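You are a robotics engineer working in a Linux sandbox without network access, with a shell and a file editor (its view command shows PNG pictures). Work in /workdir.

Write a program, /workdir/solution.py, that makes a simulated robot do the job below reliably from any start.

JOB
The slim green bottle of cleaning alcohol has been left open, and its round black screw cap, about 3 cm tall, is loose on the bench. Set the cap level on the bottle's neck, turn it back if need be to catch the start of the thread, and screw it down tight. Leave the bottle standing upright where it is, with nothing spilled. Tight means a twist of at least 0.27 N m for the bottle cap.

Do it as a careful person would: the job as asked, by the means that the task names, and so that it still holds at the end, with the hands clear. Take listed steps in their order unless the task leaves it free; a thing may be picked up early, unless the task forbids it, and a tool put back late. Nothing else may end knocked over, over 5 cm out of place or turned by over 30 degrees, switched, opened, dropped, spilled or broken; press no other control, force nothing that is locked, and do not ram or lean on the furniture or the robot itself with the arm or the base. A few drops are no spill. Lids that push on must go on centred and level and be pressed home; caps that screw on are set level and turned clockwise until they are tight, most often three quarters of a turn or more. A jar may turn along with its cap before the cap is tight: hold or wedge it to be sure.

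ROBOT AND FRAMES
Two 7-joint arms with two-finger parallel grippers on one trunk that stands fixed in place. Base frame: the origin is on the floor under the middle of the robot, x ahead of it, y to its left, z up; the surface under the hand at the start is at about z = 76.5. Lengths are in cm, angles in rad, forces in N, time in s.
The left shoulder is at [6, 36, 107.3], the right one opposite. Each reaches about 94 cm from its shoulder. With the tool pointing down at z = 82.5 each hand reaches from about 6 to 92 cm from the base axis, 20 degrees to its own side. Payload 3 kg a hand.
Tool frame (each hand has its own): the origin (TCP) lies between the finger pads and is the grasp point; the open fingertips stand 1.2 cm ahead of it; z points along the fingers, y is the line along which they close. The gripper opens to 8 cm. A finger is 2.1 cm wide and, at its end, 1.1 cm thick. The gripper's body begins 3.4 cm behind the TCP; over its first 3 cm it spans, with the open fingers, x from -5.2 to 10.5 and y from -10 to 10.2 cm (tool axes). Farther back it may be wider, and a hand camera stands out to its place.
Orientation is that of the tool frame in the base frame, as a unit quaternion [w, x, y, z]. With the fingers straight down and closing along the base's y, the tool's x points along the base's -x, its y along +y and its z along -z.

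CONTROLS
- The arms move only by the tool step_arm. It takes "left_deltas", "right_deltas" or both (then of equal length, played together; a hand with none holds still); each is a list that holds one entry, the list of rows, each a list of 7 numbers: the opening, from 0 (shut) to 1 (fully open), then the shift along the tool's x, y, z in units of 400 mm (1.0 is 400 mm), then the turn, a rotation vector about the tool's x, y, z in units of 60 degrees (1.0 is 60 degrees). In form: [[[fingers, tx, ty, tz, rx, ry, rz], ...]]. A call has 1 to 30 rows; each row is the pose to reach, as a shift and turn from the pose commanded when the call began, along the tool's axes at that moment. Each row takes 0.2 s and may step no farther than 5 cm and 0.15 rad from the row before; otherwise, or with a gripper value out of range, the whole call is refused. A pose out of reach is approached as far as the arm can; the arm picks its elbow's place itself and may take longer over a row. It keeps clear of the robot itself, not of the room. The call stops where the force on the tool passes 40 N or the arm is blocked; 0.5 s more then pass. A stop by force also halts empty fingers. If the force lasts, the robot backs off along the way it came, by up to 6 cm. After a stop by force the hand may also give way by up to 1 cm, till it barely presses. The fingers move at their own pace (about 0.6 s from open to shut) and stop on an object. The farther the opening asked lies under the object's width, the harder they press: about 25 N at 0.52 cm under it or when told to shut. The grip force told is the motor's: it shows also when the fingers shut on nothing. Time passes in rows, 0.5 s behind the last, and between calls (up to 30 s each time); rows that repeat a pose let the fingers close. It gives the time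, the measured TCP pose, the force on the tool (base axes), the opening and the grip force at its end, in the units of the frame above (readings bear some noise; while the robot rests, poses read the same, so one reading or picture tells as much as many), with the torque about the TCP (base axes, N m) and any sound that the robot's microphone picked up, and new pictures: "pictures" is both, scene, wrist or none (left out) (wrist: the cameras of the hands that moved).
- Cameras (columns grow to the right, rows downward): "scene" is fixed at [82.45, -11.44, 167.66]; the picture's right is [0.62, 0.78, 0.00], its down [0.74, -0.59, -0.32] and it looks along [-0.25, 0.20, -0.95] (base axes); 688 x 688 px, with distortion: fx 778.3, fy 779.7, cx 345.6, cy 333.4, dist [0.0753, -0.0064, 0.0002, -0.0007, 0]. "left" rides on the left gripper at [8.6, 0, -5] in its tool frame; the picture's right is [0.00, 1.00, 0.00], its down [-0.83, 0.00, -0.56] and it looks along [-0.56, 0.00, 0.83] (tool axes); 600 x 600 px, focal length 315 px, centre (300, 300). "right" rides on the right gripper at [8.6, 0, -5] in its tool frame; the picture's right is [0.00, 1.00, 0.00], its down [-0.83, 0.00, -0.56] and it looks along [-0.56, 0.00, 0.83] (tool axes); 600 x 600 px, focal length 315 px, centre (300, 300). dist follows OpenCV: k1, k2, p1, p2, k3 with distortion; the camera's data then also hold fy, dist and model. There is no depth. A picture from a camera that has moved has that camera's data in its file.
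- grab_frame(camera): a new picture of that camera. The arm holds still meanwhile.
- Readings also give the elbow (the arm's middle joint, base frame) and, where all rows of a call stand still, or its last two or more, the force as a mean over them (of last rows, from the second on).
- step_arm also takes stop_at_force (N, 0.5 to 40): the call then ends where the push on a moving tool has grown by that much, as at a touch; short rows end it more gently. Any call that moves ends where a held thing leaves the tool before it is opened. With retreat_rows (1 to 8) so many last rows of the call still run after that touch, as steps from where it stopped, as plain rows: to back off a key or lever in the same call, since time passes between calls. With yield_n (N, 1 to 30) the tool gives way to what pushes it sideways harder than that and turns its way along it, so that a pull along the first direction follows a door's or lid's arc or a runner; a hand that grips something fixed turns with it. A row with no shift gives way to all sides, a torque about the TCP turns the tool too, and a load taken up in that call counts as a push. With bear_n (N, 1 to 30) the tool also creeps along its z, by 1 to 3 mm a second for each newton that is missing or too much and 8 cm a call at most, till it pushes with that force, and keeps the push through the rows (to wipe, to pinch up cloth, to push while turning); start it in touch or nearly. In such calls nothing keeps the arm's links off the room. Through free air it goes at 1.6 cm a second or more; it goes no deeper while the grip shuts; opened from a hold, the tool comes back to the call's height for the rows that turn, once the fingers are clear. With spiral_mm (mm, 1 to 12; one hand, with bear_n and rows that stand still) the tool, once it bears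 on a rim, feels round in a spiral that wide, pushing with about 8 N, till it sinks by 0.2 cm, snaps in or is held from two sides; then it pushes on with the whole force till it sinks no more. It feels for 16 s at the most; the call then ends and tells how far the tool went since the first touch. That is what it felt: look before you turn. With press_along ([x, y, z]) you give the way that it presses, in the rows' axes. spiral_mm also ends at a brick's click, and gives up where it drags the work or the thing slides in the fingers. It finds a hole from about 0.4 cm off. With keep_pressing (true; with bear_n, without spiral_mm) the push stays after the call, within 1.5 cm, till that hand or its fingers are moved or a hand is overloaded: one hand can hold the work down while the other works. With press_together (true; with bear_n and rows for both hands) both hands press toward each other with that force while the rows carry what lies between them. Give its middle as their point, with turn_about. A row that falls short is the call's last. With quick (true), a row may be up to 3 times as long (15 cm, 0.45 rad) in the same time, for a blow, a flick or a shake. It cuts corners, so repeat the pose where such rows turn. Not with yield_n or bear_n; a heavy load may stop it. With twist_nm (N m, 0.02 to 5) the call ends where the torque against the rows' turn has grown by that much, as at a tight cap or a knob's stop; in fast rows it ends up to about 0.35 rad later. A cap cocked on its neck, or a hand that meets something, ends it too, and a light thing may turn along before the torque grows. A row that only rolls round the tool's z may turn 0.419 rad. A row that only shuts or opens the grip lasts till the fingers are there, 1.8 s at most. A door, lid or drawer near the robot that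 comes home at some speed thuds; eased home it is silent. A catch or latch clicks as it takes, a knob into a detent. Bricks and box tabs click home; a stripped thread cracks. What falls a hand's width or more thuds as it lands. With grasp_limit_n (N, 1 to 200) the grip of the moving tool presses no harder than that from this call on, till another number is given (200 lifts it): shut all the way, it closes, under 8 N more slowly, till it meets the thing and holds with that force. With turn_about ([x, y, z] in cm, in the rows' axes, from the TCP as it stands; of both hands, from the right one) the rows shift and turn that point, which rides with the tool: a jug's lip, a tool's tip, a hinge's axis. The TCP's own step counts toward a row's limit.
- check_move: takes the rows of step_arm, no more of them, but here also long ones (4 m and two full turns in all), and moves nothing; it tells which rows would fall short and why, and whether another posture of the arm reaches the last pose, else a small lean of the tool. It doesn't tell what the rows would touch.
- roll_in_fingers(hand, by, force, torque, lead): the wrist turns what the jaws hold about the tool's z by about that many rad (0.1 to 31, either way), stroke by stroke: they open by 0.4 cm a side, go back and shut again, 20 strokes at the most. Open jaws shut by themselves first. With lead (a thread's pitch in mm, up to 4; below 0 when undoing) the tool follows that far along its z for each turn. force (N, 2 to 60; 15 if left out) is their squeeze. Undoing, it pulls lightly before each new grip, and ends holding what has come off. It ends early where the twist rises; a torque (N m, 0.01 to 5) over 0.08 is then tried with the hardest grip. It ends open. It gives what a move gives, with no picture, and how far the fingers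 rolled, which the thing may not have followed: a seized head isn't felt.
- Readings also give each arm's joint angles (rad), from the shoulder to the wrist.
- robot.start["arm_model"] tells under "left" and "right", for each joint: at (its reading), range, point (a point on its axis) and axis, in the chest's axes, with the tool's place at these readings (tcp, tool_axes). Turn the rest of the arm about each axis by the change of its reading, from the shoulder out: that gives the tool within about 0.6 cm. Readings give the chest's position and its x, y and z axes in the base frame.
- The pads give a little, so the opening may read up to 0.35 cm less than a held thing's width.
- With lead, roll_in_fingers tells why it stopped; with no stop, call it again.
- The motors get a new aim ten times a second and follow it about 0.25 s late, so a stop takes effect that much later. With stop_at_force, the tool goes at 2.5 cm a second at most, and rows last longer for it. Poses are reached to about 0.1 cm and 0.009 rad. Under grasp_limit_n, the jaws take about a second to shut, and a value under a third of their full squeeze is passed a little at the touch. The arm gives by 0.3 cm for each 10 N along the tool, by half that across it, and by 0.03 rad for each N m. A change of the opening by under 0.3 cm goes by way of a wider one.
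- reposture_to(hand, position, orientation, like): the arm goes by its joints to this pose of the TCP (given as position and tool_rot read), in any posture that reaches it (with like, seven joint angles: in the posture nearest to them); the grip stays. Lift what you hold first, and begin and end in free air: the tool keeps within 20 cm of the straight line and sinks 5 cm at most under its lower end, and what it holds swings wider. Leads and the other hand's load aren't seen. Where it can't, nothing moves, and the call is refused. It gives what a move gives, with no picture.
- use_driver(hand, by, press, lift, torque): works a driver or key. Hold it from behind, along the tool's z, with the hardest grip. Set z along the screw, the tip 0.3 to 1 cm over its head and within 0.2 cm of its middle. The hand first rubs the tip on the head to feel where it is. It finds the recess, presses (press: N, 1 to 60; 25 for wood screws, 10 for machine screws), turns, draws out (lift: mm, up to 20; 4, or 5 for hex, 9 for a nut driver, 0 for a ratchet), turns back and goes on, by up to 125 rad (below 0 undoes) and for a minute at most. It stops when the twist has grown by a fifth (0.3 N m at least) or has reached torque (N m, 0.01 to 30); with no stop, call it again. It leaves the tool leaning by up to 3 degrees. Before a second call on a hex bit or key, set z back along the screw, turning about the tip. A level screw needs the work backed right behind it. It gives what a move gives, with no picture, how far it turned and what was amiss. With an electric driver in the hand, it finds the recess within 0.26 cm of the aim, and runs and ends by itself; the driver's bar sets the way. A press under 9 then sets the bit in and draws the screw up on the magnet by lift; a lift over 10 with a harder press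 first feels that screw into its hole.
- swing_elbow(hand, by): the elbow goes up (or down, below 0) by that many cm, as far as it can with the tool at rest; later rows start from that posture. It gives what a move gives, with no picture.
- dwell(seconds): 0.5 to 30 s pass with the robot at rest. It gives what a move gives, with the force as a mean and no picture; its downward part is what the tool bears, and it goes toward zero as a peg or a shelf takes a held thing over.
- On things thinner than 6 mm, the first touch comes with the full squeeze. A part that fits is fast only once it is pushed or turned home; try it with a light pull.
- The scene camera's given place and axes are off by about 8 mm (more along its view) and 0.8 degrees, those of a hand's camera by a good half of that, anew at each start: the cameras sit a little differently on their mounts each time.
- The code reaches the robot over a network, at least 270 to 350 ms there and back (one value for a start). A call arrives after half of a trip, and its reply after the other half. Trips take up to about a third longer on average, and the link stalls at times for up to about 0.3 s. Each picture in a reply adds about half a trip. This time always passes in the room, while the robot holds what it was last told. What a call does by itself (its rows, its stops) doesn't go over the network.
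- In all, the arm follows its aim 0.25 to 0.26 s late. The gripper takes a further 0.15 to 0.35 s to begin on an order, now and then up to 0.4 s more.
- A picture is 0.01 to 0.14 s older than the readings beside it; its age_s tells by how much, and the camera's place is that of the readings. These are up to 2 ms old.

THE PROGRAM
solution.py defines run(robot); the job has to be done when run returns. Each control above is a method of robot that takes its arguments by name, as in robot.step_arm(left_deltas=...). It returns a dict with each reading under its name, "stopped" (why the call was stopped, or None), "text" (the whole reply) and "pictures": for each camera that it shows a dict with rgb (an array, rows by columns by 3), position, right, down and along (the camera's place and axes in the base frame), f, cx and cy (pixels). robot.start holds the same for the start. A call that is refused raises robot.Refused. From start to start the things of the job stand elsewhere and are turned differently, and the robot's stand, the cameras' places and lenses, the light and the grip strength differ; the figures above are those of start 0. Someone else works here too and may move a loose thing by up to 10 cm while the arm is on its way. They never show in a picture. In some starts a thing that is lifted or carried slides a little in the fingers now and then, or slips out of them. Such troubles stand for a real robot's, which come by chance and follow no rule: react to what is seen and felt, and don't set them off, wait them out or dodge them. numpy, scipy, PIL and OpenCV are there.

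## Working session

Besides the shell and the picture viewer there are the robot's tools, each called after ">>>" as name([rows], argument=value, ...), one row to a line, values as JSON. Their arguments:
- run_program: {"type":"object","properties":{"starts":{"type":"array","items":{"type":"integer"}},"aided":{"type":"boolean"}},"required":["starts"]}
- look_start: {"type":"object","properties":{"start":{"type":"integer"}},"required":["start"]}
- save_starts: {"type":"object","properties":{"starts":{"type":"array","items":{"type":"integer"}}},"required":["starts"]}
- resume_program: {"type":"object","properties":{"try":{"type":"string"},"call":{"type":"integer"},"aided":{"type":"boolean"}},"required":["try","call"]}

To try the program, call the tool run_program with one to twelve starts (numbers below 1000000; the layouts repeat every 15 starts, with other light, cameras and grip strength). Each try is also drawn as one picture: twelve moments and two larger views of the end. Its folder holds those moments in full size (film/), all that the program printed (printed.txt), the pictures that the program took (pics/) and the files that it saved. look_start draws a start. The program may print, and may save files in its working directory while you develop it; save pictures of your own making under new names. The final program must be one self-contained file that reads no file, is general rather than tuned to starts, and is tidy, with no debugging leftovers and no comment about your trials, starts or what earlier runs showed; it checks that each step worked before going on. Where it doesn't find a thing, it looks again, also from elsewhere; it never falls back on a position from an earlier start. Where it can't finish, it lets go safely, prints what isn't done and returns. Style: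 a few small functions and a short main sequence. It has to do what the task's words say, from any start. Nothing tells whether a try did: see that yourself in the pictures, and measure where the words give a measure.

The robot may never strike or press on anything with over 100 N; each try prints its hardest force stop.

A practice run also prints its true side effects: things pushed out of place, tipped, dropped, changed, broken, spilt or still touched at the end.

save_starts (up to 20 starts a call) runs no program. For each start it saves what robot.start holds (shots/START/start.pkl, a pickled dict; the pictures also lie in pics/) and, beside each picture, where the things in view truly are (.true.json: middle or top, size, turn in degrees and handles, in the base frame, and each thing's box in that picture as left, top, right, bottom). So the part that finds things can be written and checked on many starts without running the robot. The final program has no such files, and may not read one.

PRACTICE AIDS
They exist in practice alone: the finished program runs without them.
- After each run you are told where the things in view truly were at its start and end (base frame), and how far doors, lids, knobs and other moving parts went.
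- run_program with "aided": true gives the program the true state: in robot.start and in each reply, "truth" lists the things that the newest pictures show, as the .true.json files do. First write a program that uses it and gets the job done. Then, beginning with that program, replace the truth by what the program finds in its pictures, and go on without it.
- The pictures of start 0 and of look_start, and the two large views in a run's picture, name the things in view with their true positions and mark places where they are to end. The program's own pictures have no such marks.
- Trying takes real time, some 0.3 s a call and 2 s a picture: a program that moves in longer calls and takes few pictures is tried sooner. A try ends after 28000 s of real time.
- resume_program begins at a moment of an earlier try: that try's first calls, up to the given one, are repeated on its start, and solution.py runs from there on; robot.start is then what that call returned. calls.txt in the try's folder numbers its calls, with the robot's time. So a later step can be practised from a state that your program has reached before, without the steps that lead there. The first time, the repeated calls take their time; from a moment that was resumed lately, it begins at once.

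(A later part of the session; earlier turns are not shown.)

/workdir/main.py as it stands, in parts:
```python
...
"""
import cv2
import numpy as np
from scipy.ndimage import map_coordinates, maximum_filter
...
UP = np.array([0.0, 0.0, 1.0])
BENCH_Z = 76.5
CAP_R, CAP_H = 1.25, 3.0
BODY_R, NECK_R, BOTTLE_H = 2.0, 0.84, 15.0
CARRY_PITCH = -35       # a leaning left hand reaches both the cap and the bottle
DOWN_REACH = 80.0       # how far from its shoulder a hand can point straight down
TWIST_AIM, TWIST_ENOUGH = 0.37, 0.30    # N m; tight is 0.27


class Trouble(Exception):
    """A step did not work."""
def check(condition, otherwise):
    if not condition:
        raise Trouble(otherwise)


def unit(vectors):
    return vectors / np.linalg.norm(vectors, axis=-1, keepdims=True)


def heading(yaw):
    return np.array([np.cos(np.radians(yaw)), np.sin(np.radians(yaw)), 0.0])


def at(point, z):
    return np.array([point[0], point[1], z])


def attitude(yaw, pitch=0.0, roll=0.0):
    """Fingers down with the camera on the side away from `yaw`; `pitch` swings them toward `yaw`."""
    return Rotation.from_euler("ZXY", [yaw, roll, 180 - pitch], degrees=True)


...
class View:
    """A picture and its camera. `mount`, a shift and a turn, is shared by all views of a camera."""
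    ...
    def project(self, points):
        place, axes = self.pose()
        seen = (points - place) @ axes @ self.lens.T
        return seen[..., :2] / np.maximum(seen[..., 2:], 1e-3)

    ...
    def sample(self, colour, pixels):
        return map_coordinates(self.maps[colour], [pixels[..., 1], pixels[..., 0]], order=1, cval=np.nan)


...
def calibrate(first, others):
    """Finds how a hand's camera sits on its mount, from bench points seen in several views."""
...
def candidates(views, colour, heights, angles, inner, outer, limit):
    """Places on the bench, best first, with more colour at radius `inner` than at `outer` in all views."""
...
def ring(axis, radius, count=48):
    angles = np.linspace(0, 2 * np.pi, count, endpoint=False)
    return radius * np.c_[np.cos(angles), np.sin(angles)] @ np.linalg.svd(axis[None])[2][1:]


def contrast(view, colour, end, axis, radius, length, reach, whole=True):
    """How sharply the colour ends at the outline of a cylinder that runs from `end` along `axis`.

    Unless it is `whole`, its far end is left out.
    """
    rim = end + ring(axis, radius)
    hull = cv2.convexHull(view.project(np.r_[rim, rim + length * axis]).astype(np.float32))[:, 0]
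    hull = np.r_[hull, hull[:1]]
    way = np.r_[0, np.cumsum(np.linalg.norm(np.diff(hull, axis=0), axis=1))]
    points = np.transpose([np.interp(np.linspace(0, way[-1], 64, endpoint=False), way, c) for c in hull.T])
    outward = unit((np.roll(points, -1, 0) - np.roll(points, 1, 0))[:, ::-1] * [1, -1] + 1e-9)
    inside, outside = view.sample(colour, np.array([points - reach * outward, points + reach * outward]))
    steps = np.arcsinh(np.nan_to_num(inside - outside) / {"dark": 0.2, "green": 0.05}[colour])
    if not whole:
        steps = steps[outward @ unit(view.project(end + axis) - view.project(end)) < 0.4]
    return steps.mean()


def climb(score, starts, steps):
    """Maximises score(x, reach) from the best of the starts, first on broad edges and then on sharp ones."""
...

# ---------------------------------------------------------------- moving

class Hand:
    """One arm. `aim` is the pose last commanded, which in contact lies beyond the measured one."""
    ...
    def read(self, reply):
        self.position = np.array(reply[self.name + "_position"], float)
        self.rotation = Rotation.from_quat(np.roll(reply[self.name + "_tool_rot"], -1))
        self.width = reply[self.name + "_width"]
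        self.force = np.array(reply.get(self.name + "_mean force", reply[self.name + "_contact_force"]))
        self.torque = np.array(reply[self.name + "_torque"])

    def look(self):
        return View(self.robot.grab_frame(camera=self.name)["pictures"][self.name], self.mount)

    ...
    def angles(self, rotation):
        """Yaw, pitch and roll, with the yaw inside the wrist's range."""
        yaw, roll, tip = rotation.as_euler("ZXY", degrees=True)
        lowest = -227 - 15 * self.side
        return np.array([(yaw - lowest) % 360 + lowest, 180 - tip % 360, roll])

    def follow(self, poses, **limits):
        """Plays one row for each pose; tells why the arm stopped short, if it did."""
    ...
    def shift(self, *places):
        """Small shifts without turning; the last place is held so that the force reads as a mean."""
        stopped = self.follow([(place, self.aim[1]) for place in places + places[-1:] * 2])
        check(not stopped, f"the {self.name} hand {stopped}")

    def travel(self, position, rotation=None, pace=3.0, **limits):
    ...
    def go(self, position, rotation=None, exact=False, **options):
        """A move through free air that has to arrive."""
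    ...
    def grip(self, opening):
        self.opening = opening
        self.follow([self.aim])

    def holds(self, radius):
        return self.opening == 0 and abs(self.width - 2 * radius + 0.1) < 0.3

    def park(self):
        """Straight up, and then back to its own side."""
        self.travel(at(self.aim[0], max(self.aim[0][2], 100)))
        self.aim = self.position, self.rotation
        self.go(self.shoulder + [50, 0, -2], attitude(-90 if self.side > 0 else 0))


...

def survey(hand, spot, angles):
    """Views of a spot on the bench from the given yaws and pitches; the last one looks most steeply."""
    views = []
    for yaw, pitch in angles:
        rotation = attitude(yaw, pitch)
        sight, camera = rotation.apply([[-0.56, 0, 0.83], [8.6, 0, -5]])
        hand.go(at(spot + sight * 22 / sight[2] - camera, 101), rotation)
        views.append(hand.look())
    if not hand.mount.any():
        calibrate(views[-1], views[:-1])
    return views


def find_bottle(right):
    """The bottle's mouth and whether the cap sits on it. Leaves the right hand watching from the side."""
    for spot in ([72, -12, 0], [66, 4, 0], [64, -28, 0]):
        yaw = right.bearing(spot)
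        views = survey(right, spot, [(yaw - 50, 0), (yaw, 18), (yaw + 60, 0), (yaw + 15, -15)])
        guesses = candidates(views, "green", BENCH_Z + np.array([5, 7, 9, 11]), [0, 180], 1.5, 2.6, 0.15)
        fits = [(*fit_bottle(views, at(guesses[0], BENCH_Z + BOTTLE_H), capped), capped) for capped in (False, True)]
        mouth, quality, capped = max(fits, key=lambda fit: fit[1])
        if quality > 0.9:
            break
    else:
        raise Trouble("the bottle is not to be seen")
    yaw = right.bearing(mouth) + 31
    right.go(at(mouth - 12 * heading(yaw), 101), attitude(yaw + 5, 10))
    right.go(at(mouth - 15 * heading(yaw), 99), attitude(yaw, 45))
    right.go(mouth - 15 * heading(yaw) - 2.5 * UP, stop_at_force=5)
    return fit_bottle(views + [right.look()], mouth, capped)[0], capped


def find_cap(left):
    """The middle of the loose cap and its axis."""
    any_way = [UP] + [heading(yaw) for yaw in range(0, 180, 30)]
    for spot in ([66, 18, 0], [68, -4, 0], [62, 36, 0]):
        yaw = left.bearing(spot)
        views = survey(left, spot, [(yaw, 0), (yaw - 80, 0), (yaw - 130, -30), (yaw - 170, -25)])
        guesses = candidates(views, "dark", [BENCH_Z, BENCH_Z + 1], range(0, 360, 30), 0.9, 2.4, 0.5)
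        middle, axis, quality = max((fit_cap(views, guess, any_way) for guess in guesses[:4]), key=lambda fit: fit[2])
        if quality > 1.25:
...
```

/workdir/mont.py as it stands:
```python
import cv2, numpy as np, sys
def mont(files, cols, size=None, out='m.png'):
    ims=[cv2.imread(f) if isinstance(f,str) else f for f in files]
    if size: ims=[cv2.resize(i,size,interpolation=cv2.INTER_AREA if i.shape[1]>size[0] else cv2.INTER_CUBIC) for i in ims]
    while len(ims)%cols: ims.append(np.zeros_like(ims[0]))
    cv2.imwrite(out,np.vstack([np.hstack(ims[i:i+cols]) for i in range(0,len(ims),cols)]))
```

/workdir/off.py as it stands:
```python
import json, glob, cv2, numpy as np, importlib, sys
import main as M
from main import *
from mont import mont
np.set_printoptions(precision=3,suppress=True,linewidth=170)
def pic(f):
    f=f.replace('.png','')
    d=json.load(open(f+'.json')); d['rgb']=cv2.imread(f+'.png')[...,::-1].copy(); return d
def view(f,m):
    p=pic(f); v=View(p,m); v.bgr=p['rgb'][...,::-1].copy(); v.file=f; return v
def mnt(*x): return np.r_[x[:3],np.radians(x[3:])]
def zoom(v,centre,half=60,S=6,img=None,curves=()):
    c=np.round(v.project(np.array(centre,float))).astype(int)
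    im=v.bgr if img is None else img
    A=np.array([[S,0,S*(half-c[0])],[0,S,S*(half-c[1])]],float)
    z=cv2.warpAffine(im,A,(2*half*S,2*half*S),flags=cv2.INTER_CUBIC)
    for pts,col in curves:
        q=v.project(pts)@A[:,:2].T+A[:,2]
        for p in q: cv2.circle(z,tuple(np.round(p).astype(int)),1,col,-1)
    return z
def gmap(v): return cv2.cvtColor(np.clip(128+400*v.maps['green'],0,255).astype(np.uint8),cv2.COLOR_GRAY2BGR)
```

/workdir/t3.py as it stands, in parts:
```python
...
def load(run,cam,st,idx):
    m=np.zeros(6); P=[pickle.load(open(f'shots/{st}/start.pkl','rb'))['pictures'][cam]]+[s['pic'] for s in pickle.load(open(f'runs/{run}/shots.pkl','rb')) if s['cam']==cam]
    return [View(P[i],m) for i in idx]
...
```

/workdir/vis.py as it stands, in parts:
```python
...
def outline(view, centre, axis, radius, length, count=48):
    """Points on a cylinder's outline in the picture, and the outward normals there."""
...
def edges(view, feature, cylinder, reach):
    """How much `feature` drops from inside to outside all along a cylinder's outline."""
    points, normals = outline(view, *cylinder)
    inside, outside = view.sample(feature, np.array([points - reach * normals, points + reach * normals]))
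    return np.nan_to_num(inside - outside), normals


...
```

```bash
cd /workdir && python - <<'EOF'
import pickle
s=pickle.load(open('shots/0/start.pkl','rb'))
print(s['arm_model']['left']['range'], s['arm_model']['right']['range'])
EOF
cat > t5.py <<'EOF'
from off import *
import pickle,time
def steps_of(view, colour, end, axis, radius, length, reach):
    rim = end + ring(axis, radius)
    hull = cv2.convexHull(view.project(np.r_[rim, rim + length * axis]).astype(np.float32))[:, 0]
    hull = np.r_[hull, hull[:1]]
    way = np.r_[0, np.cumsum(np.linalg.norm(np.diff(hull, axis=0), axis=1))]
    points = np.transpose([np.interp(np.linspace(0, way[-1], 64, endpoint=False), way, c) for c in hull.T])
    outward = unit((np.roll(points, -1, 0) - np.roll(points, 1, 0))[:, ::-1] * [1, -1] + 1e-9)
    inside, outside = view.sample(colour, np.array([points - reach * outward, points + reach * outward]))
    return np.arcsinh(np.nan_to_num(inside - outside) / {"dark": 0.2, "green": 0.05}[colour])
def fitc(views,guess,lying):
    ax=lambda x: heading(x[3]) if lying else UP
    st=lambda x,r:[steps_of(v,'dark',x[:3]-1.5*ax(x),ax(x),CAP_R,CAP_H,r) for v in views]
    sc=lambda x,r:np.mean(st(x,r))
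    starts=[np.r_[guess+z*UP,[a] if lying else []] for z in (-1,-.5,0,.5,1) for a in (range(0,180,30) if lying else [0])]
    x,q=climb(sc,starts,[.4,.4,.4,15][:3+lying])
    S=np.array(st(x,1.3))
    return x,round(q,2),np.percentile(S,15,axis=1).mean().round(2),np.percentile(S,25).round(2),np.minimum(S,1).mean().round(2)
def shots(run,idx,m):
    S=pickle.load(open(f'runs/{run}/shots.pkl','rb')); out=[]
    for i in idx:
        v=View(S[i]['pic'],m); v.bgr=S[i]['pic']['rgb'][...,::-1].copy(); out.append(v)
    return out
if __name__=='__main__':
  L8=mnt(-0.03,-0.16,0.21,.04,.04,-.06); L4=mnt(-0.05,0.35,0.12,.66,.10,.05)
  sets={'016_8':shots('016_start8',range(5),L8),'016_4':shots('016_start4',range(5),L4),
   '020_8':[view(f'runs/020_start8/pics/{n}_left',L8) for n in ('020','023','025','028')],
   '020_4':[view(f'runs/020_start4/pics/{n}_left',L4) for n in ('020','023','025','028')],
   '019':shots('019_start8',range(2,8),L8)}
  for k,V in sets.items():
    print(k); t=time.time()
    G=candidates(V,"dark", [BENCH_Z, BENCH_Z + 1], range(0, 360, 30), 0.9, 2.4, 0.5)
    for g in G[:6]: print('  ',g,*fitc(V,g,False),' | ',*fitc(V,g,True))
    print(time.time()-t)
EOF
python t5.py
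```

```text
[[-2.86234, 2.86234], [-1.72788, 1.72788], [-2.86234, 2.86234], [0.10472, 3.03687], [-2.86234, 2.86234], [-0.57596, 3.12414], [-3.64774, 2.07694]] [[-2.86234, 2.86234], [-1.72788, 1.72788], [-2.86234, 2.86234], [0.10472, 3.03687], [-2.86234, 2.86234], [-0.57596, 3.12414], [-3.64774, 2.07694]]
016_8
   [67. 25. 77.] [67.011 24.99  76.375] 1.93 1.7 1.73 1.0  |  [66.771 24.832 76.481 40.129] 0.81 0.01 0.07 0.5
   [71. 37. 77.] [71.126 37.029 75.945] 1.12 -0.1 0.0 0.54  |  [70.822 36.646 76.546 62.155] 0.62 -0.12 -0.02 0.35
   [64.  17.5 77. ] [63.732 16.863 75.351] 0.83 -0.04 0.19 0.5  |  [64.16  16.95  76.147  4.361] 1.07 0.11 0.36 0.64
   [78.5 19.  77. ] [79.239 18.032 74.08 ] 0.74 -0.32 0.03 0.36  |  [78.739 18.158 75.139  6.678] 1.34 0.24 0.79 0.66
   [76.5 18.5 77. ] [76.569 18.037 76.766] 0.6 -0.05 0.02 0.38  |  [77.079 18.084 75.507  7.726] 1.06 -0.05 0.13 0.61
   [68.5 42.  77. ] [68.09  41.951 75.256] 0.5 0.03 0.09 0.39  |  [68.41  42.381 75.677 46.626] 0.66 0.05 0.1 0.47
8.678075075149536
016_4
   [57. 15. 77.] [57.026 14.96  76.36 ] 2.01 1.68 1.82 0.98  |  [ 56.83   15.26   76.688 121.216] 0.88 0.1 0.19 0.55
   [61. 27. 77.] [61.085 27.016 75.986] 1.24 -0.02 0.02 0.63  |  [61.16  27.268 75.092 89.22 ] 0.6 -0.05 -0.01 0.33
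   [68.5  9.  77. ] [67.923  8.831 76.246] 0.51 -0.32 -0.04 0.27  |  [68.806  8.156 75.13   7.377] 1.37 0.31 0.76 0.65
   [54.   7.5 77. ] [53.73   6.773 75.241] 0.84 -0.08 0.15 0.47  |  [54.179  6.889 76.124  4.261] 1.11 0.15 0.37 0.65
   [58. 32. 77.] [57.985 31.834 74.661] 0.5 -0.0 0.04 0.36  |  [58.342 32.329 75.667 46.942] 0.58 0.02 0.06 0.42
   [61.5  8.5 77. ] [61.545  7.637 75.514] 0.72 -0.05 0.04 0.47  |  [61.422  7.973 75.87  99.966] 0.71 -0.08 0.03 0.44
8.769854068756104
020_8
   [67.  24.5 77. ] [67.039 24.977 76.336] 1.76 1.36 1.62 0.95  |  [66.977 24.691 75.921 89.548] 1.04 0.33 0.47 0.72
   [87.5  0.5 77. ] [87.066 -0.374 76.016] 0.79 0.09 0.24 0.54  |  [87.565  0.28  77.243 17.103] 1.51 0.43 1.23 0.74
   [78.5 19.  77. ] [79.037 18.391 74.523] 1.14 0.02 0.19 0.53  |  [78.412 17.98  75.497 92.475] 0.97 0.09 0.15 0.54
   [64.5  4.5 77. ] [64.766  4.821 78.149] 0.4 0.01 0.08 0.32  |  [ 64.546   4.542  77.447 139.791] 0.66 0.01 0.2 0.44
   [64. 17. 77.] [63.697 16.771 75.07 ] 0.88 -0.3 0.09 0.46  |  [64.103 16.998 76.263  4.744] 1.09 0.28 0.39 0.66
   [74.  -0.5 77. ] [73.103  0.437 77.364] 0.37 -0.13 0.05 0.34  |  [ 73.033  -0.117  77.162 158.308] 0.57 0.04 0.23 0.46
7.721299171447754
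020_4
   [57. 15. 77.] [57.003 14.955 76.298] 2.11 1.8 1.98 1.0  |  [56.776 14.589 75.751 59.528] 1.12 0.41 0.21 0.67
   [61. 27. 77.] [61.082 27.03  75.909] 1.21 -0.01 0.01 0.59  |  [61.043 26.473 76.894 91.402] 0.73 -0.04 -0.01 0.42
   [68.5  9.  77. ] [69.42   7.927 73.881] 1.06 0.03 0.28 0.58  |  [69.046  8.252 75.248  6.266] 1.57 -0.05 0.92 0.72
   [83.5 20.  77. ] [83.571 20.207 77.548] 0.88 0.07 0.12 0.51  |  [84.052 20.242 77.804 -1.24 ] 0.97 0.11 0.17 0.55
   [ 67. -11.  77.] [ 66.777 -11.073  77.61 ] 0.5 -0.07 0.0 0.4  |  [ 67.445 -10.71   77.593  19.232] 0.79 0.24 0.26 0.63
   [66.5  9.  77. ] [66.401  8.338 75.348] 0.84 0.14 0.35 0.6  |  [67.126  8.347 75.867  6.06 ] 1.06 0.07 0.21 0.59
8.904705047607422
019
   [64.5 25.  77. ] [64.891 25.06  75.756] 0.75 -0.18 -0.04 0.4  |  [64.613 25.083 76.176 -2.784] 2.02 1.77 1.89 1.0
   [64.  17.5 77. ] [63.846 16.942 75.541] 0.57 -0.07 0.02 0.39  |  [64.23  17.279 76.326 53.225] 0.53 -0.11 -0.02 0.37
   [67.5 17.5 77. ] [67.659 17.247 75.776] 0.56 -0.11 -0.04 0.36  |  [67.636 17.432 75.914 82.704] 0.5 -0.09 0.0 0.33
   [76. 19. 77.] [76.624 18.253 75.482] 0.5 -0.1 0.06 0.34  |  [78.648 18.42  75.536  7.166] 0.95 -0.01 0.08 0.5
   [71.5 18.5 77. ] [71.511 17.614 75.522] 0.6 -0.04 0.02 0.4  |  [ 71.445  18.023  75.891 107.765] 0.52 -0.07 0.0 0.34
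   [73.5 18.5 77. ] [73.327 18.091 75.384] 0.4 -0.12 -0.02 0.28  |  [74.529 18.067 76.041  6.701] 0.87 -0.08 0.05 0.5
13.257919788360596
```

```bash
cd /workdir && cp main.py main_v1.py && python - <<'EOF'
s=open('main.py').read()
a=s.index('def contrast(view'); b=s.index('# ---------------------------------------------------------------- moving')
s=s[:a]+'''def edges(view, colour, end, axis, radius, length, reach, whole=True):
    """How sharply the colour ends, all round the outline of a cylinder that runs from `end` along `axis`.

    `reach` is the edge's half width in pixels. Unless the cylinder is `whole`, its far end is left out.
    """
    rim = end + ring(axis, radius)
    hull = cv2.convexHull(view.project(np.r_[rim, rim + length * axis]).astype(np.float32))[:, 0]
    hull = np.r_[hull, hull[:1]]
    way = np.r_[0, np.cumsum(np.linalg.norm(np.diff(hull, axis=0), axis=1))]
    points = np.transpose([np.interp(np.linspace(0, way[-1], 64, endpoint=False), way, c) for c in hull.T])
    outward = unit((np.roll(points, -1, 0) - np.roll(points, 1, 0))[:, ::-1] * [1, -1] + 1e-9)
    inside, outside = view.sample(colour, np.array([points - reach * outward, points + reach * outward]))
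    steps = np.arcsinh(np.nan_to_num(inside - outside) / {"dark": 0.2, "green": 0.05}[colour])
    return steps if whole else steps[outward @ unit(view.project(end + axis) - view.project(end)) < 0.4]


def climb(score, starts, steps):
    """Maximises score(x, reach) from the best of the starts, first on broad edges and then on sharp ones."""
    x = np.array(max(starts, key=lambda start: score(np.array(start), 3.0)), float)
    for reach, size in ((3.0, 1.0), (1.3, 0.2)):
        options = dict(initial_simplex=np.r_[[x], x + size * np.diag(steps)], xatol=0.005, fatol=1, maxfev=300)
        fit = minimize(lambda x: -score(x, reach), x, method="Nelder-Mead", options=options)
        x = fit.x
    return x, -fit.fun


def fit_bottle(views, guess, capped=False, ways=np.eye(3)):
    """The middle of the bottle's mouth, sought along `ways` (the last one is up), and how well it fits."""
    def score(x, reach):
        mouth = guess + x @ ways
        top = ("dark", mouth - 1.4 * UP, UP, CAP_R, CAP_H) if capped else ("green", mouth, -UP, NECK_R, 1.8)
        return np.mean([edges(view, "green", mouth - 4.5 * UP, -UP, BODY_R, 5, reach) + edges(view, *top, reach)
                        for view in views])
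    x, quality = climb(score, np.outer(np.arange(-2, 1.1, 0.25), np.dot(ways, UP)), [0.4] * len(ways))
    return guess + x @ ways, quality


def fit_bottle_from_above(view, mouth):
    """The bottle's mouth once more, from the green disc that its shoulder makes."""
    def score(x, reach):
        return edges(view, "green", at(x, mouth[2] - 4.3), -UP, x[2], 0.5, reach).mean()
    x, quality = climb(score, [(*mouth[:2], BODY_R)], [0.3, 0.3, 0.1])
    check(quality > 1.0 and abs(x[2] - BODY_R) < 0.25, "the bottle is no longer where it was")
    return at(x, mouth[2])


def cap_edges(views, middle, axis, reach):
    return np.array([edges(view, "dark", middle - CAP_H / 2 * axis, axis, CAP_R, CAP_H, reach) for view in views])


def shows_cap(views, middle, axis, reach=1.3):
    """Unlike other dark things, the cap has an edge nearly all round its outline."""
    return np.percentile(cap_edges(views, middle, axis, reach), 15, axis=1).mean() > 0.7


def fit_cap(views, guess, lying):
    """The middle and the axis of a standing or lying cap near the guess."""
    def place(x):
        return x[:3], heading(x[3]) if lying else UP
    starts = [np.r_[guess + z * UP, yaw] for z in np.arange(-1, 1.1, 0.5) for yaw in range(0, 180, 30)]
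    return place(climb(lambda x, reach: cap_edges(views, *place(x), reach).mean(), starts, [0.4, 0.4, 0.4, 15])[0])


def fit_held_cap(view, hand, ahead):
    """The middle of the held cap's open end, and the pitch by which the cap is out of level."""
    def place(x):
        return hand.position + x[0] * ahead - x[1] * UP, unit(UP + x[2] * ahead)

    def score(x, reach):
        return edges(view, "dark", *place(x), CAP_R, 1.2, reach, whole=False).mean()
    starts = [(a, b, 0) for a in np.arange(-1.2, 1.3, 0.2) for b in np.arange(1.2, 3.5, 0.2)]
    x, quality = climb(score, starts, [0.2, 0.2, 0.1])
    check(quality > 1.0, "the held cap is not to be seen")
    return place(x)[0], -np.degrees(np.arctan(x[2]))


def is_open(view, middle, axis):
    """Whether the end of the cap that `axis` points to shows a hole inside its rim."""
    end = middle + CAP_H / 2 * axis
    hole, rim = (np.median(view.sample("dark", view.project(end + ring(axis, r)))) for r in (0.65, 1.08))
    return hole - rim > 0.15


'''+s[b:]
s=s.replace("lowest = -227 - 15 * self.side","lowest = -180 - 60 * self.side")
a=s.index('def survey(')
s=s[:a]+'''def survey(hand, spot, angles):
    """Views from over a spot, at changing heights; the yaws count from the arm's own direction."""
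    views, yaw = [], hand.bearing(spot)
    for count, (turn, pitch) in enumerate(angles):
        hand.go(at(spot - 4 * heading(yaw), 99 if count % 2 else 108), attitude(yaw + turn, pitch))
        views.append(hand.look())
    if not hand.mount.any():
        calibrate(views[-1], views[:-1])
    return views


def find_bottle(right):
    """The bottle's mouth, whether the cap sits on it, and the views that show it."""
    for spot in ([70, -12, 0], [64, 2, 0], [64, -28, 0]):
        views = survey(right, spot, [(-50, 0), (0, 18), (60, 0), (15, -15), (0, -15)])
        guess = candidates(views, "green", BENCH_Z + np.array([5, 7, 9, 11]), [0, 180], 1.5, 2.6, 0.15)[0]
        fits = [(*fit_bottle(views, at(guess, BENCH_Z + BOTTLE_H), capped), capped) for capped in (False, True)]
        mouth, quality, capped = max(fits, key=lambda fit: fit[1])
        if quality > 0.9:
            return mouth, capped, views
    raise Trouble("the bottle is not to be seen")


def watch_bottle(right, mouth):
    """Brings the right hand's camera down beside the bottle's neck."""
    yaw = right.bearing(mouth) + 31
    right.go(at(mouth - 12 * heading(yaw), 101), attitude(yaw + 5, 10))
    right.go(at(mouth - 15 * heading(yaw), 99), attitude(yaw, 45))
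    right.go(mouth - 15 * heading(yaw) - 2.5 * UP, stop_at_force=5)


def find_cap(left):
    """The middle of the loose cap and its axis."""
    for spot in ([66, 18, 0], [68, -2, 0], [64, 36, 0]):
        views = survey(left, spot, [(0, 0), (-60, 0), (-120, 0), (-170, -35), (-170, -35)])
        guesses = candidates(views, "dark", [BENCH_Z, BENCH_Z + 1], range(0, 360, 30), 0.9, 2.4, 0.5)
        for guess, lying in product(guesses[:8], (False, True)):
            middle, axis = fit_cap(views, guess, lying)
            if shows_cap(views, middle, axis):
                return middle, axis
    raise Trouble("the cap is not to be seen")


def look_at_cap(left, middle, axis):
    """Hovers over the cap, ready to grasp the end that `axis` points to; tells whether that end is open."""
    bearing = left.bearing(middle)
    if axis[2]:
        rotation = attitude(bearing - 170, CARRY_PITCH)
    else:
        yaw = left.angles(attitude(np.degrees(np.arctan2(-axis[1], -axis[0]))))[0]
        rotation = attitude(np.clip(yaw, bearing - 203, bearing + 113))
    left.opening = 4.8
    left.go(at(left.aim[0], 99))
    left.go(at(middle, 99), rotation)
    left.go(middle + 6 * UP)
    view = left.look()
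    check(shows_cap([view], middle, axis, reach=5), "the cap is no longer where it was")
    return is_open(view, middle, axis)


def grasp_cap(left, place):
    left.go(place, exact=True, pace=1, stop_at_force=5)
    left.grip(0)
    check(left.holds(CAP_R), "the fingers missed the cap")


def lay_cap_down(left, middle):
    """Tips an upside-down cap onto its side."""
    yaw = left.angles(left.aim[1])[0]
    left.go(left.aim[0], attitude(yaw, 15))
    grasp_cap(left, middle + 0.3 * UP)
    left.go(middle + 1.8 * UP)
    left.go(middle + 1.8 * UP, attitude(yaw, -50), stop_at_force=5)
    left.grip(4.8)
    left.go(at(middle, 99))


def fetch_cap(left):
    """Grasps the cap near its closed end; gives the hand's pitch at which the cap is level."""
    middle, axis = find_cap(left)
    if axis[2] and look_at_cap(left, middle, axis):
        lay_cap_down(left, middle)
        return fetch_cap(left)
    if not axis[2] and look_at_cap(left, middle, axis):
        axis = -axis
        check(not look_at_cap(left, middle, axis), "both ends of the cap look open")
    grasp_cap(left, middle + 0.9 * axis + (0 if axis[2] else 0.3) * UP)
    return CARRY_PITCH if axis[2] else -90


def put_back(left, position, rotation):
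    """Returns a cap that is still held to where it was taken from."""
    left.grip(0)
    if left.holds(CAP_R):
        left.travel(at(left.aim[0], 99))
        left.travel(at(position, 99), rotation)
        left.travel(position, stop_at_force=3)
    left.grip(4.8)


def line_up(left, right, mouth):
    """Levels the held cap over the bottle; gives the hand's place at which the cap meets the mouth.

    Cap and neck are measured in one and the same picture, so that the camera's errors cancel.
    """
    ahead = unit(np.cross(left.rotation.apply([0, 1, 0]), UP))
    slant = 0
    for _ in range(4):
        left.go(mouth + 4 * UP, left.aim[1] * Rotation.from_euler("y", slant, degrees=True), exact=True)
        view = right.look()
        end, slant = fit_held_cap(view, left, ahead)
        if abs(slant) < 3:
            neck, quality = fit_bottle([view], mouth, ways=np.array([ahead, UP]))
            check(quality > 0.9, "the bottle is no longer where it was")
            return left.position + neck - end
    raise Trouble("the cap does not get level")


def feel_onto_neck(left, over_rim, taps):
    """Touches down on a widening spiral round `over_rim`; tells whether the cap slid onto the neck."""
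    for count in range(taps):
        spot = over_rim + 0.04 * np.sqrt(count) * heading(137.5 * count)
        left.shift(spot + 0.3 * UP, spot + 0.3 * UP, spot - 0.2 * UP)
        while left.force[2] < 2 and spot[2] - left.aim[0][2] < 2:
            left.shift(left.aim[0] - 0.25 * UP)
        check(left.holds(CAP_R), "the cap slipped from the fingers")
        if left.force[2] >= 2 and spot[2] - left.position[2] > 0.9:
            return True
        left.shift(spot + 0.3 * UP)
    return False


def set_cap(left, right, mouth):
    """Fetches the cap and slides it onto the neck; gives the mouth's place as seen from close by."""
    pitch = fetch_cap(left)
    source = left.aim
    try:
        left.go(at(left.aim[0], mouth[2] + 5.5))
        watch_bottle(right, mouth)
        yaw = left.bearing(mouth) + 8
        left.go(mouth + 5.5 * UP - 4.5 * heading(yaw), attitude(yaw - 180, CARRY_PITCH))
        check(left.holds(CAP_R), "the cap slipped from the fingers")
        mouth = fit_bottle_from_above(left.look(), mouth)
        left.go(mouth + 5.5 * UP, attitude(yaw - 180, pitch))
        check(any(feel_onto_neck(left, line_up(left, right, mouth), taps) for taps in (7, 14, 28)),
              "the cap does not slide onto the neck")
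    except (Trouble, left.robot.Refused):
        put_back(left, *source)
        raise
    left.grip(5)
    left.go(left.position + 7 * UP)
    return mouth


def hold_bottle(left, mouth, yaw, side_view):
    """Takes the bottle below its shoulder with a level hand; gives the mouth's place once it is held."""
    back = -heading(yaw)
    left.opening = 5.8
    left.go(at(mouth + 11 * back, 100), attitude(yaw - 180, -50))
    left.go(mouth + 11 * back + 4 * UP, attitude(yaw - 180, -90))
    left.go(mouth + 7 * back - 4.9 * UP)
    view = left.look()
    seen, quality = fit_bottle([view, side_view], mouth, capped=True)
    check(quality > 1.5 and np.linalg.norm(seen - mouth) < 0.6, "the capped bottle is not where it was")
    left.go(mouth - 4.9 * UP, exact=True, pace=1)
    left.grip(0)
    check(left.holds(BODY_R + 0.05), "the fingers missed the bottle")
    return at(left.position, mouth[2])


def turn_step(right, degrees, sink):
    """Turns clockwise about the tool's axis while sinking along it; gives the twist that resists."""
    position, rotation = right.aim
    axis = rotation.apply(UP)
    poses = [(position + part * sink * axis, rotation * Rotation.from_euler("z", part * degrees, degrees=True))
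             for part in (1 / 3, 2 / 3, 1, 1)]
    stopped = right.follow(poses)
    check(not stopped, f"the right hand {stopped}")
    return -right.torque @ axis


def turn_cap(right, degrees, limit):
    """Turns the cap stroke by stroke, by `degrees` at most; gives the twist if that has reached `limit`."""
    turned, twists = 0, [0] * 6
    position, rotation = right.aim
    while turned < abs(degrees):
        right.grip(0)
        check(right.holds(CAP_R), "the fingers missed the cap")
        stroke, twist = 0, None
        while stroke < STROKE - 2 and not twist:
            step = 3 if twists[-1] > 0.1 else 10
            twists.append(turn_step(right, np.copysign(step, degrees), step * LEAD / 360 + (0 if stroke else 0.05)))
            stroke += step
            # A twist that stays just under the limit means that the bottle turns in the other hand.
            if np.mean(twists[-2:]) > limit or np.mean(twists[-6:]) > 0.82 * limit:
                twist = np.mean(twists[-2:])
        turned += stroke
        right.grip(3.8)
        right.travel(position, rotation)
        if twist:
            return twist


def screw_down(right):
    """Screws the cap tight. A cap that resists too soon is turned back to the start of the thread first."""
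    if turn_cap(right, 140, 0.15):
        turn_step(right, STROKE, 0)
        turn_cap(right, -400, np.inf)
        turn_step(right, -STROKE, 0)
    twist = turn_cap(right, 700, TWIST)
    check(twist, "the cap does not get tight")
    return twist


def tighten(left, right, mouth):
    """Holds the bottle with the left hand and turns the cap with the right one; gives the twist reached."""
    yaw = (left.bearing(mouth) + right.bearing(mouth)) / 2 + 8
    side_view = right.look()
    right.park()
    mouth = hold_bottle(left, mouth, yaw, side_view)
    # A bottle beyond the right hand's reach is tipped toward it by a few degrees, about the edge of its foot.
    outward = heading(right.bearing(mouth))
    beyond = (mouth - right.shoulder) @ outward - DOWN_REACH
    tip = Rotation.from_rotvec(np.cross(outward, UP) * np.clip(beyond / 36, 0, 0.2))
    foot = mouth - BOTTLE_H * UP - BODY_R * outward
    upright = left.aim
    left.travel(foot + tip.apply(upright[0] - foot), tip * upright[1], pace=0.3)
    try:
        mouth, axis = foot + tip.apply(mouth - foot), tip.apply(UP)
        right.opening = 4.4
        right.go(mouth + 12 * UP - 6 * outward, tip * attitude(yaw + 22))
        right.go(mouth + 5 * axis)
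        right.go(mouth + 1.0 * axis, exact=True, pace=1, stop_at_force=5)
        return screw_down(right)
    finally:
        right.grip(4.4)
        right.travel(right.aim[0] + 8 * UP - 3 * outward)
        right.park()
        left.travel(*upright, pace=0.3)
        left.grip(5.8)
        left.travel(left.aim[0] - 8 * heading(yaw), pace=1.5)


def do_job(left, right):
    left.park()
    mouth, capped, views = find_bottle(right)
    if capped:
        watch_bottle(right, mouth)
    else:
        right.park()
        mouth = set_cap(left, right, mouth)
    twist = tighten(left, right, mouth)
    quality = fit_bottle([left.look()], mouth, capped=True)[1]
    left.park()
    check(quality > 1.5, "the bottle does not stand upright with its cap on")
    print(f"The cap is on and tight, with a twist of {twist:.2f} N m.")


def run(robot):
    left, right = Hand(robot, "left"), Hand(robot, "right")
    for _ in range(ATTEMPTS):
        try:
            return do_job(left, right)
        except (Trouble, robot.Refused) as trouble:
            print(f"Trouble: {trouble}.")
            right.park()
    print("Not done: the cap is not screwed on tight.")
'''
s=s.replace('''TWIST_AIM, TWIST_ENOUGH = 0.37, 0.30    # N m; tight is 0.27
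''','''STROKE = 50             # the turn that the right hand has room for beside the left one
LEAD = 0.4              # how far the cap sinks in a full turn
TWIST = 0.37            # N m; tight is 0.27
ATTEMPTS = 1
''').replace('import cv2\n','from itertools import product\n\nimport cv2\n')
open('main.py','w').write(s)
EOF
cat > tail.py <<'EOF'


# ======== development tracing
import functools, time
np.set_printoptions(precision=2, suppress=True, linewidth=170)
_P=[]
def _fmt(v):
    if isinstance(v,(tuple,list)): return ' '.join(_fmt(x) for x in v)
    if isinstance(v,(float,np.floating)): return '%.2f'%v
    return str(v)
def _wrap(name,show=lambda a,r:_fmt(r),tag=None):
    f=globals()[name]
    @functools.wraps(f)
    def g(*a,**k):
        r=f(*a,**k); s=show(a,r)
        if s is not None: _LOG.append('## '+name+' '+s); _P.append((tag or name)+' '+s)
        return r
    globals()[name]=g
_climb=climb; _Q=[0]
def climb(*a):
    r=_climb(*a); _Q[0]=r; return r
_wrap('fit_bottle',tag='B')
_wrap('fit_bottle_from_above',lambda a,r:_fmt(_Q[0]),tag='top')
_wrap('fit_held_cap',lambda a,r:_fmt(_Q[0]),tag='held')
_wrap('shows_cap',lambda a,r:_fmt([a[1],a[2][:2] if not a[2][2] else '',np.percentile(cap_edges(a[0],a[1],a[2],1.3 if len(a[0])>1 else 5),15,axis=1).mean()]),tag='cap')
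def _io(a,r):
    v,m,ax=a; h,q=(np.median(v.sample("dark", v.project(m+1.5*ax + ring(ax, r)))) for r in (0.65, 1.08)); return '%.2f'%(h-q)
_wrap('is_open',_io,tag='open')
_wrap('calibrate',lambda a,r:_fmt([a[0].mount[:3],np.degrees(a[0].mount[3:])]),tag='cal')
_TW=[]
_wrap('turn_step',lambda a,r:_TW.append((a[1],round(100*r))))
def _tc(a,r):
    s='%d deg, max free %d, last '%(sum(t[0] for t in _TW),max([t[1] for t in _TW[:-10]]+[0]))+' '.join(str(t[1]) for t in _TW[-10:]); _TW.clear(); return s
_wrap('turn_cap',_tc,tag='turn')
_LOG=[]
_read=Hand.read
def _r(self,reply):
    _read(self,reply)
    h=self.name; o='left' if h=='right' else 'right'
    _LOG.append(f"{reply['t']} {h[0]} {self.position} {self.angles(self.rotation).round(0)} w{self.width} g{reply[h+'_gripper_force']} F{self.force} T{self.torque} J{np.round(reply[h+'_joint angles'],1)} oF{reply[o+'_contact_force']} {reply.get('stopped') or ''} "+' '.join(l for l in reply.get('text','').split('\n') if 'out of reach' in l or 'heard' in l))
    _F[0]=max(_F[0],np.linalg.norm(self.force))
_F=[0]
Hand.read=_r
_feel=feel_onto_neck
def feel_onto_neck(left,o,taps):
    n=len(_LOG)
    try: return _feel(left,o,taps)
    finally: _P.append(f'taps: calls {len(_LOG)-n} offset {left.position-o}')
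_run=run
def run(robot):
    try: _run(robot)
    finally:
        open('log.txt','w').write('\n'.join(_LOG))
        print(' | '.join(_P))
        L=[l for l in _LOG if l[0]!='#']
        print('maxF %.0f'%_F[0],'grip',max(float(l.split(' g')[1].split()[0]) for l in L),[l[:8]+l.split('] ')[-1][:90] for l in L if 'heard' in l or 'stopped' in l or 'reach' in l])
EOF
cat main.py tail.py > solution.py && python -c "import solution"
```

```text
(no output)
```

>>> run_program(starts=[8,4])

```text
start 8: the program ran to its end; ended at 49 s after 30 calls; force stops 0; side effects: none; picture: runs/021_start8/film.png
truly, at the start (base frame, cm): alcohol bottle middle [81.8, -2.7, 84.0], turned -164.0 degrees; short stand iron plug middle [58.7, -23.0, 80.1], turned 90.0 degrees; iron strip switch middle [58.6, -17.5, 78.1], turned to -12.0 degrees (shut -12.0, open 12.0); spring stand iron plug middle [58.7, -29.0, 80.1], turned 90.0 degrees; tweezers middle [57.9, 32.2, 75.5], turned 76.0 degrees; tweezer leaf middle [58.2, 30.9, 75.4], turned to -0.0 degrees (shut 0.0, open 4.0); bottle cap middle [67.0, 25.0, 76.5], turned -90.0 degrees; empty bulb housing middle [65.0, 7.8, 76.9], turned 71.0 degrees; desoldering pump middle [70.7, 17.5, 76.3], turned -173.0 degrees; worn green sponge middle [71.8, -11.2, 78.0]; spring stand iron cord middle [72.1, -19.8, 78.0]; pump release button middle [74.6, 17.9, 77.5], slid to -0.0 (shut 0.0, open 0.3); red probe lead middle [60.5, 41.2, 75.3]; red test probe middle [64.4, 39.6, 75.5], turned 97.0 degrees
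truly, at the end (base frame, cm): alcohol bottle middle [81.8, -2.7, 84.0], turned -164.0 degrees; bottle cap middle [67.0, 25.0, 76.5], turned -90.0 degrees; desoldering pump middle [70.7, 17.5, 76.3], turned -173.0 degrees; bridge rectifier middle [71.2, 31.0, 75.2], turned -98.0 degrees; pump release button middle [74.6, 17.9, 77.5], slid to -0.0 (shut 0.0, open 0.3); pump plunger middle [76.3, 18.1, 76.6], slid to 3.8 (shut 0.0, open 4.0); tweezer leaf middle [58.2, 30.9, 75.4], turned to -0.0 degrees (shut 0.0, open 4.0); tweezers middle [57.9, 32.2, 75.5], turned 76.0 degrees; thread seal tape spool middle [71.1, 37.0, 76.3], turned -90.0 degrees; small screw middle [77.3, 32.5, 75.1], turned -151.0 degrees; small screw middle [77.0, 33.4, 75.1], turned -55.0 degrees; red test probe middle [64.4, 39.6, 75.5], turned 97.0 degrees; small screw middle [78.4, 34.0, 75.1], turned -171.0 degrees; empty bulb housing middle [65.0, 7.8, 76.9], turned 71.0 degrees; red probe lead middle [60.5, 41.2, 75.3]; amber screwdriver middle [71.4, 44.3, 75.7], turned -151.0 degrees
truly, parts that move: iron strip switch turns from -12 (shut) to 12 (open) degrees: -12 at the start, -12 to -12 on the way, -12 at the end; tweezer leaf turns from 0 (shut) to 4 (open) degrees: -0 at the start, -0 to -0 on the way, -0 at the end; pump release button slides from 0 (shut) to 3 (open) mm: -0 at the start, -0 to -0 on the way, -0 at the end; pump plunger slides from 0 (shut) to 40 (open) mm: 38 at the start, 38 to 38 on the way, 38 at the end; short stand iron heat wheel turns from 0 (shut) to 270 (open) degrees: 162 at the start, 162 to 162 on the way, 162 at the end; multimeter dial turns from 0 (shut) to 345 (open) degrees: 345 at the start, 345 to 345 on the way, 345 at the end
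Trouble: the cap is no longer where it was.
Not done: the cap is not screwed on tight.
cal [ 0.02  0.19 -0.58] [-0.13 -0.05  0.46] | B [81.86 -2.73 90.25] 1.64 | B [81.94 -2.7  90.16] 1.18 | cal [-0.04 -0.1   0.2 ] [ 0.11  0.02 -0.03] | cap [67.03 24.99 76.4 ]  1.52 | cap [67.03 24.99 76.4 ]  -0.13
maxF 2 grip 0.2 []

start 4: the program ran to its end; ended at 50 s after 30 calls; force stops 0; side effects: none; picture: runs/021_start4/film.png
truly, at the start (base frame, cm): alcohol bottle middle [71.3, -12.7, 84.0], turned -72.0 degrees; short stand iron plug middle [48.7, -33.0, 80.1], turned 90.0 degrees; spring stand iron cord middle [62.1, -29.8, 78.0]; worn green sponge middle [61.8, -21.2, 78.0]; iron strip switch middle [48.6, -27.5, 78.1], turned to -12.0 degrees (shut -12.0, open 12.0); spare led board middle [67.0, -25.1, 79.3], turned -93.0 degrees; spring stand iron plug middle [48.7, -39.0, 80.1], turned 90.0 degrees; short stand iron cord middle [63.1, -31.3, 77.1]; bottle cap middle [57.0, 15.0, 76.5], turned -90.0 degrees; flux brush middle [64.1, -33.9, 77.0], turned -85.0 degrees; spare led bulb middle [70.9, -25.3, 78.4], turned -93.0 degrees; spare bulb diffuser middle [69.5, -33.0, 78.3], turned -90.0 degrees; teal sponge middle [64.7, -13.6, 78.3]; thread seal tape spool middle [61.1, 27.0, 76.3], turned -90.0 degrees; bridge rectifier middle [61.2, 21.0, 75.2], turned -98.0 degrees; tweezer leaf middle [48.2, 20.9, 75.4], turned to -0.0 degrees (shut 0.0, open 4.0)
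truly, at the end (base frame, cm): alcohol bottle middle [71.3, -12.7, 84.0], turned -72.0 degrees; bottle cap middle [57.0, 15.0, 76.5], turned -90.0 degrees; desoldering pump middle [60.7, 7.5, 76.3], turned -173.0 degrees; bridge rectifier middle [61.2, 21.0, 75.2], turned -98.0 degrees; pump release button middle [64.6, 7.9, 77.5], slid to -0.0 (shut 0.0, open 0.3); tweezer leaf middle [48.2, 20.9, 75.4], turned to -0.0 degrees (shut 0.0, open 4.0); pump plunger middle [66.3, 8.1, 76.6], slid to 3.8 (shut 0.0, open 4.0); thread seal tape spool middle [61.1, 27.0, 76.3], turned -90.0 degrees; small screw middle [67.3, 22.5, 75.1], turned -151.0 degrees; small screw middle [67.0, 23.4, 75.1], turned -55.0 degrees; red test probe middle [54.4, 29.6, 75.5], turned 97.0 degrees; small screw middle [68.4, 24.0, 75.1], turned -171.0 degrees; empty bulb housing middle [55.0, -2.2, 76.9], turned 71.0 degrees; red probe lead middle [50.5, 31.2, 75.3]; amber screwdriver middle [61.4, 34.3, 75.7], turned -151.0 degrees; multimeter dial middle [77.4, 14.6, 79.8], turned to 345.0 degrees (shut 0.0, open 345.0)
truly, parts that move: iron strip switch turns from -12 (shut) to 12 (open) degrees: -12 at the start, -12 to -12 on the way, -12 at the end; tweezer leaf turns from 0 (shut) to 4 (open) degrees: -0 at the start, -0 to -0 on the way, -0 at the end; spring stand iron heat wheel turns from 0 (shut) to 270 (open) degrees: 162 at the start, 162 to 162 on the way, 162 at the end; short stand iron heat wheel turns from 0 (shut) to 270 (open) degrees: 162 at the start, 162 to 162 on the way, 162 at the end; multimeter dial turns from 0 (shut) to 345 (open) degrees: 345 at the start, 345 to 345 on the way, 345 at the end; pump release button slides from 0 (shut) to 3 (open) mm: -0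 at the start, -0 to -0 on the way, -0 at the end; pump plunger slides from 0 (shut) to 40 (open) mm: 38 at the start, 38 to 38 on the way, 38 at the end; multimeter power button slides from 0 (shut) to 2 (open) mm: -0 at the start, -0 to -0 on the way, -0 at the end
Trouble: the cap is no longer where it was.
Not done: the cap is not screwed on tight.
cal [-0.02  0.01  0.66] [ 0.26  0.23 -0.02] | B [ 71.24 -12.66  91.56] 1.31 | B [ 71.19 -12.68  90.15] 1.26 | cal [-0.1   0.33  0.05] [0.58 0.16 0.08] | cap [57.01 14.97 76.36]  1.83 | cap [57.01 14.97 76.36]  -0.05
maxF 1 grip 0.2 []
```

```bash
cd /workdir && python - <<'EOF'
from off import *
f8=sorted(glob.glob('runs/021_start8/pics/*.png')); f4=sorted(glob.glob('runs/021_start4/pics/*.png'))
L8=mnt(-0.04,-0.1,0.2,.11,.02,-.03); L4=mnt(-0.1,0.33,0.05,.58,.16,.08)
out=[]
for f,L,c in ((f8[-1],L8,[67.03,24.99,76.4]),(f4[-1],L4,[57.01,14.97,76.36])):
    v=view(f,L); c=np.array(c)
    out+=[cv2.resize(v.bgr,(400,400)),zoom(v,c,50,4,curves=[(c+1.5*UP+ring(UP,1.25),(0,0,255)),(c-1.5*UP+ring(UP,1.25),(0,255,255))])]
    print(cap_edges([v],c,UP,5).round(1),[np.percentile(cap_edges([v],c,UP,r),15) for r in (1.3,2,3,5)])
for f in [x for x in f8 if 'right' in x][1:]+[x for x in f8 if 'left' in x][1:4]: out.append(cv2.resize(cv2.imread(f),(400,400)))
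mont(out,4,None,'v/a.png')
EOF
```

```text
[[-0.2  0.5  1.   1.3  1.4  1.3  0.8  1.   1.4  1.7  1.8  1.9  1.8  1.7  1.7  1.5  1.4  1.5  1.7  2.   2.2  2.4  2.4  2.4  2.4  2.5  2.5  2.6  2.7  2.7  2.6  2.6  2.6
   2.5  2.4  2.3  2.3  1.8  1.8  1.8  1.7  1.8  1.9  2.1  2.   2.   2.2  2.   2.2  2.   2.1  1.7  0.1 -0.7 -1.3 -1.3 -1.2 -0.   0.9 -0.7 -1.  -1.  -0.8 -0.6]] [np.float32(-0.19835827), np.float32(0.045866106), np.float32(-0.12520015), np.float32(-0.12848039)]
[[ 0.2  0.9  1.3  1.5  1.7  2.3  2.4  2.5  2.4  2.4  2.4  2.4  2.4  2.4  2.4  2.4  2.4  2.5  2.5  2.5  2.5  2.6  2.6  2.5  2.5  2.4  2.4  2.3  2.2  2.2  2.1  2.1  2.5
   2.5  2.3  2.   1.8  1.8  0.6 -0.1 -0.5  0.7  1.2  1.5  1.2  1.3  0.8  1.2  0.8  1.7  0.1  0.1 -0.3 -0.4 -0.9 -0.1  1.5  0.8  0.1 -0.3 -0.3 -0.1 -0.3 -0.4]] [np.float32(0.102875754), np.float32(0.16594219), np.float32(0.3150707), np.float32(-0.072825745)]
```

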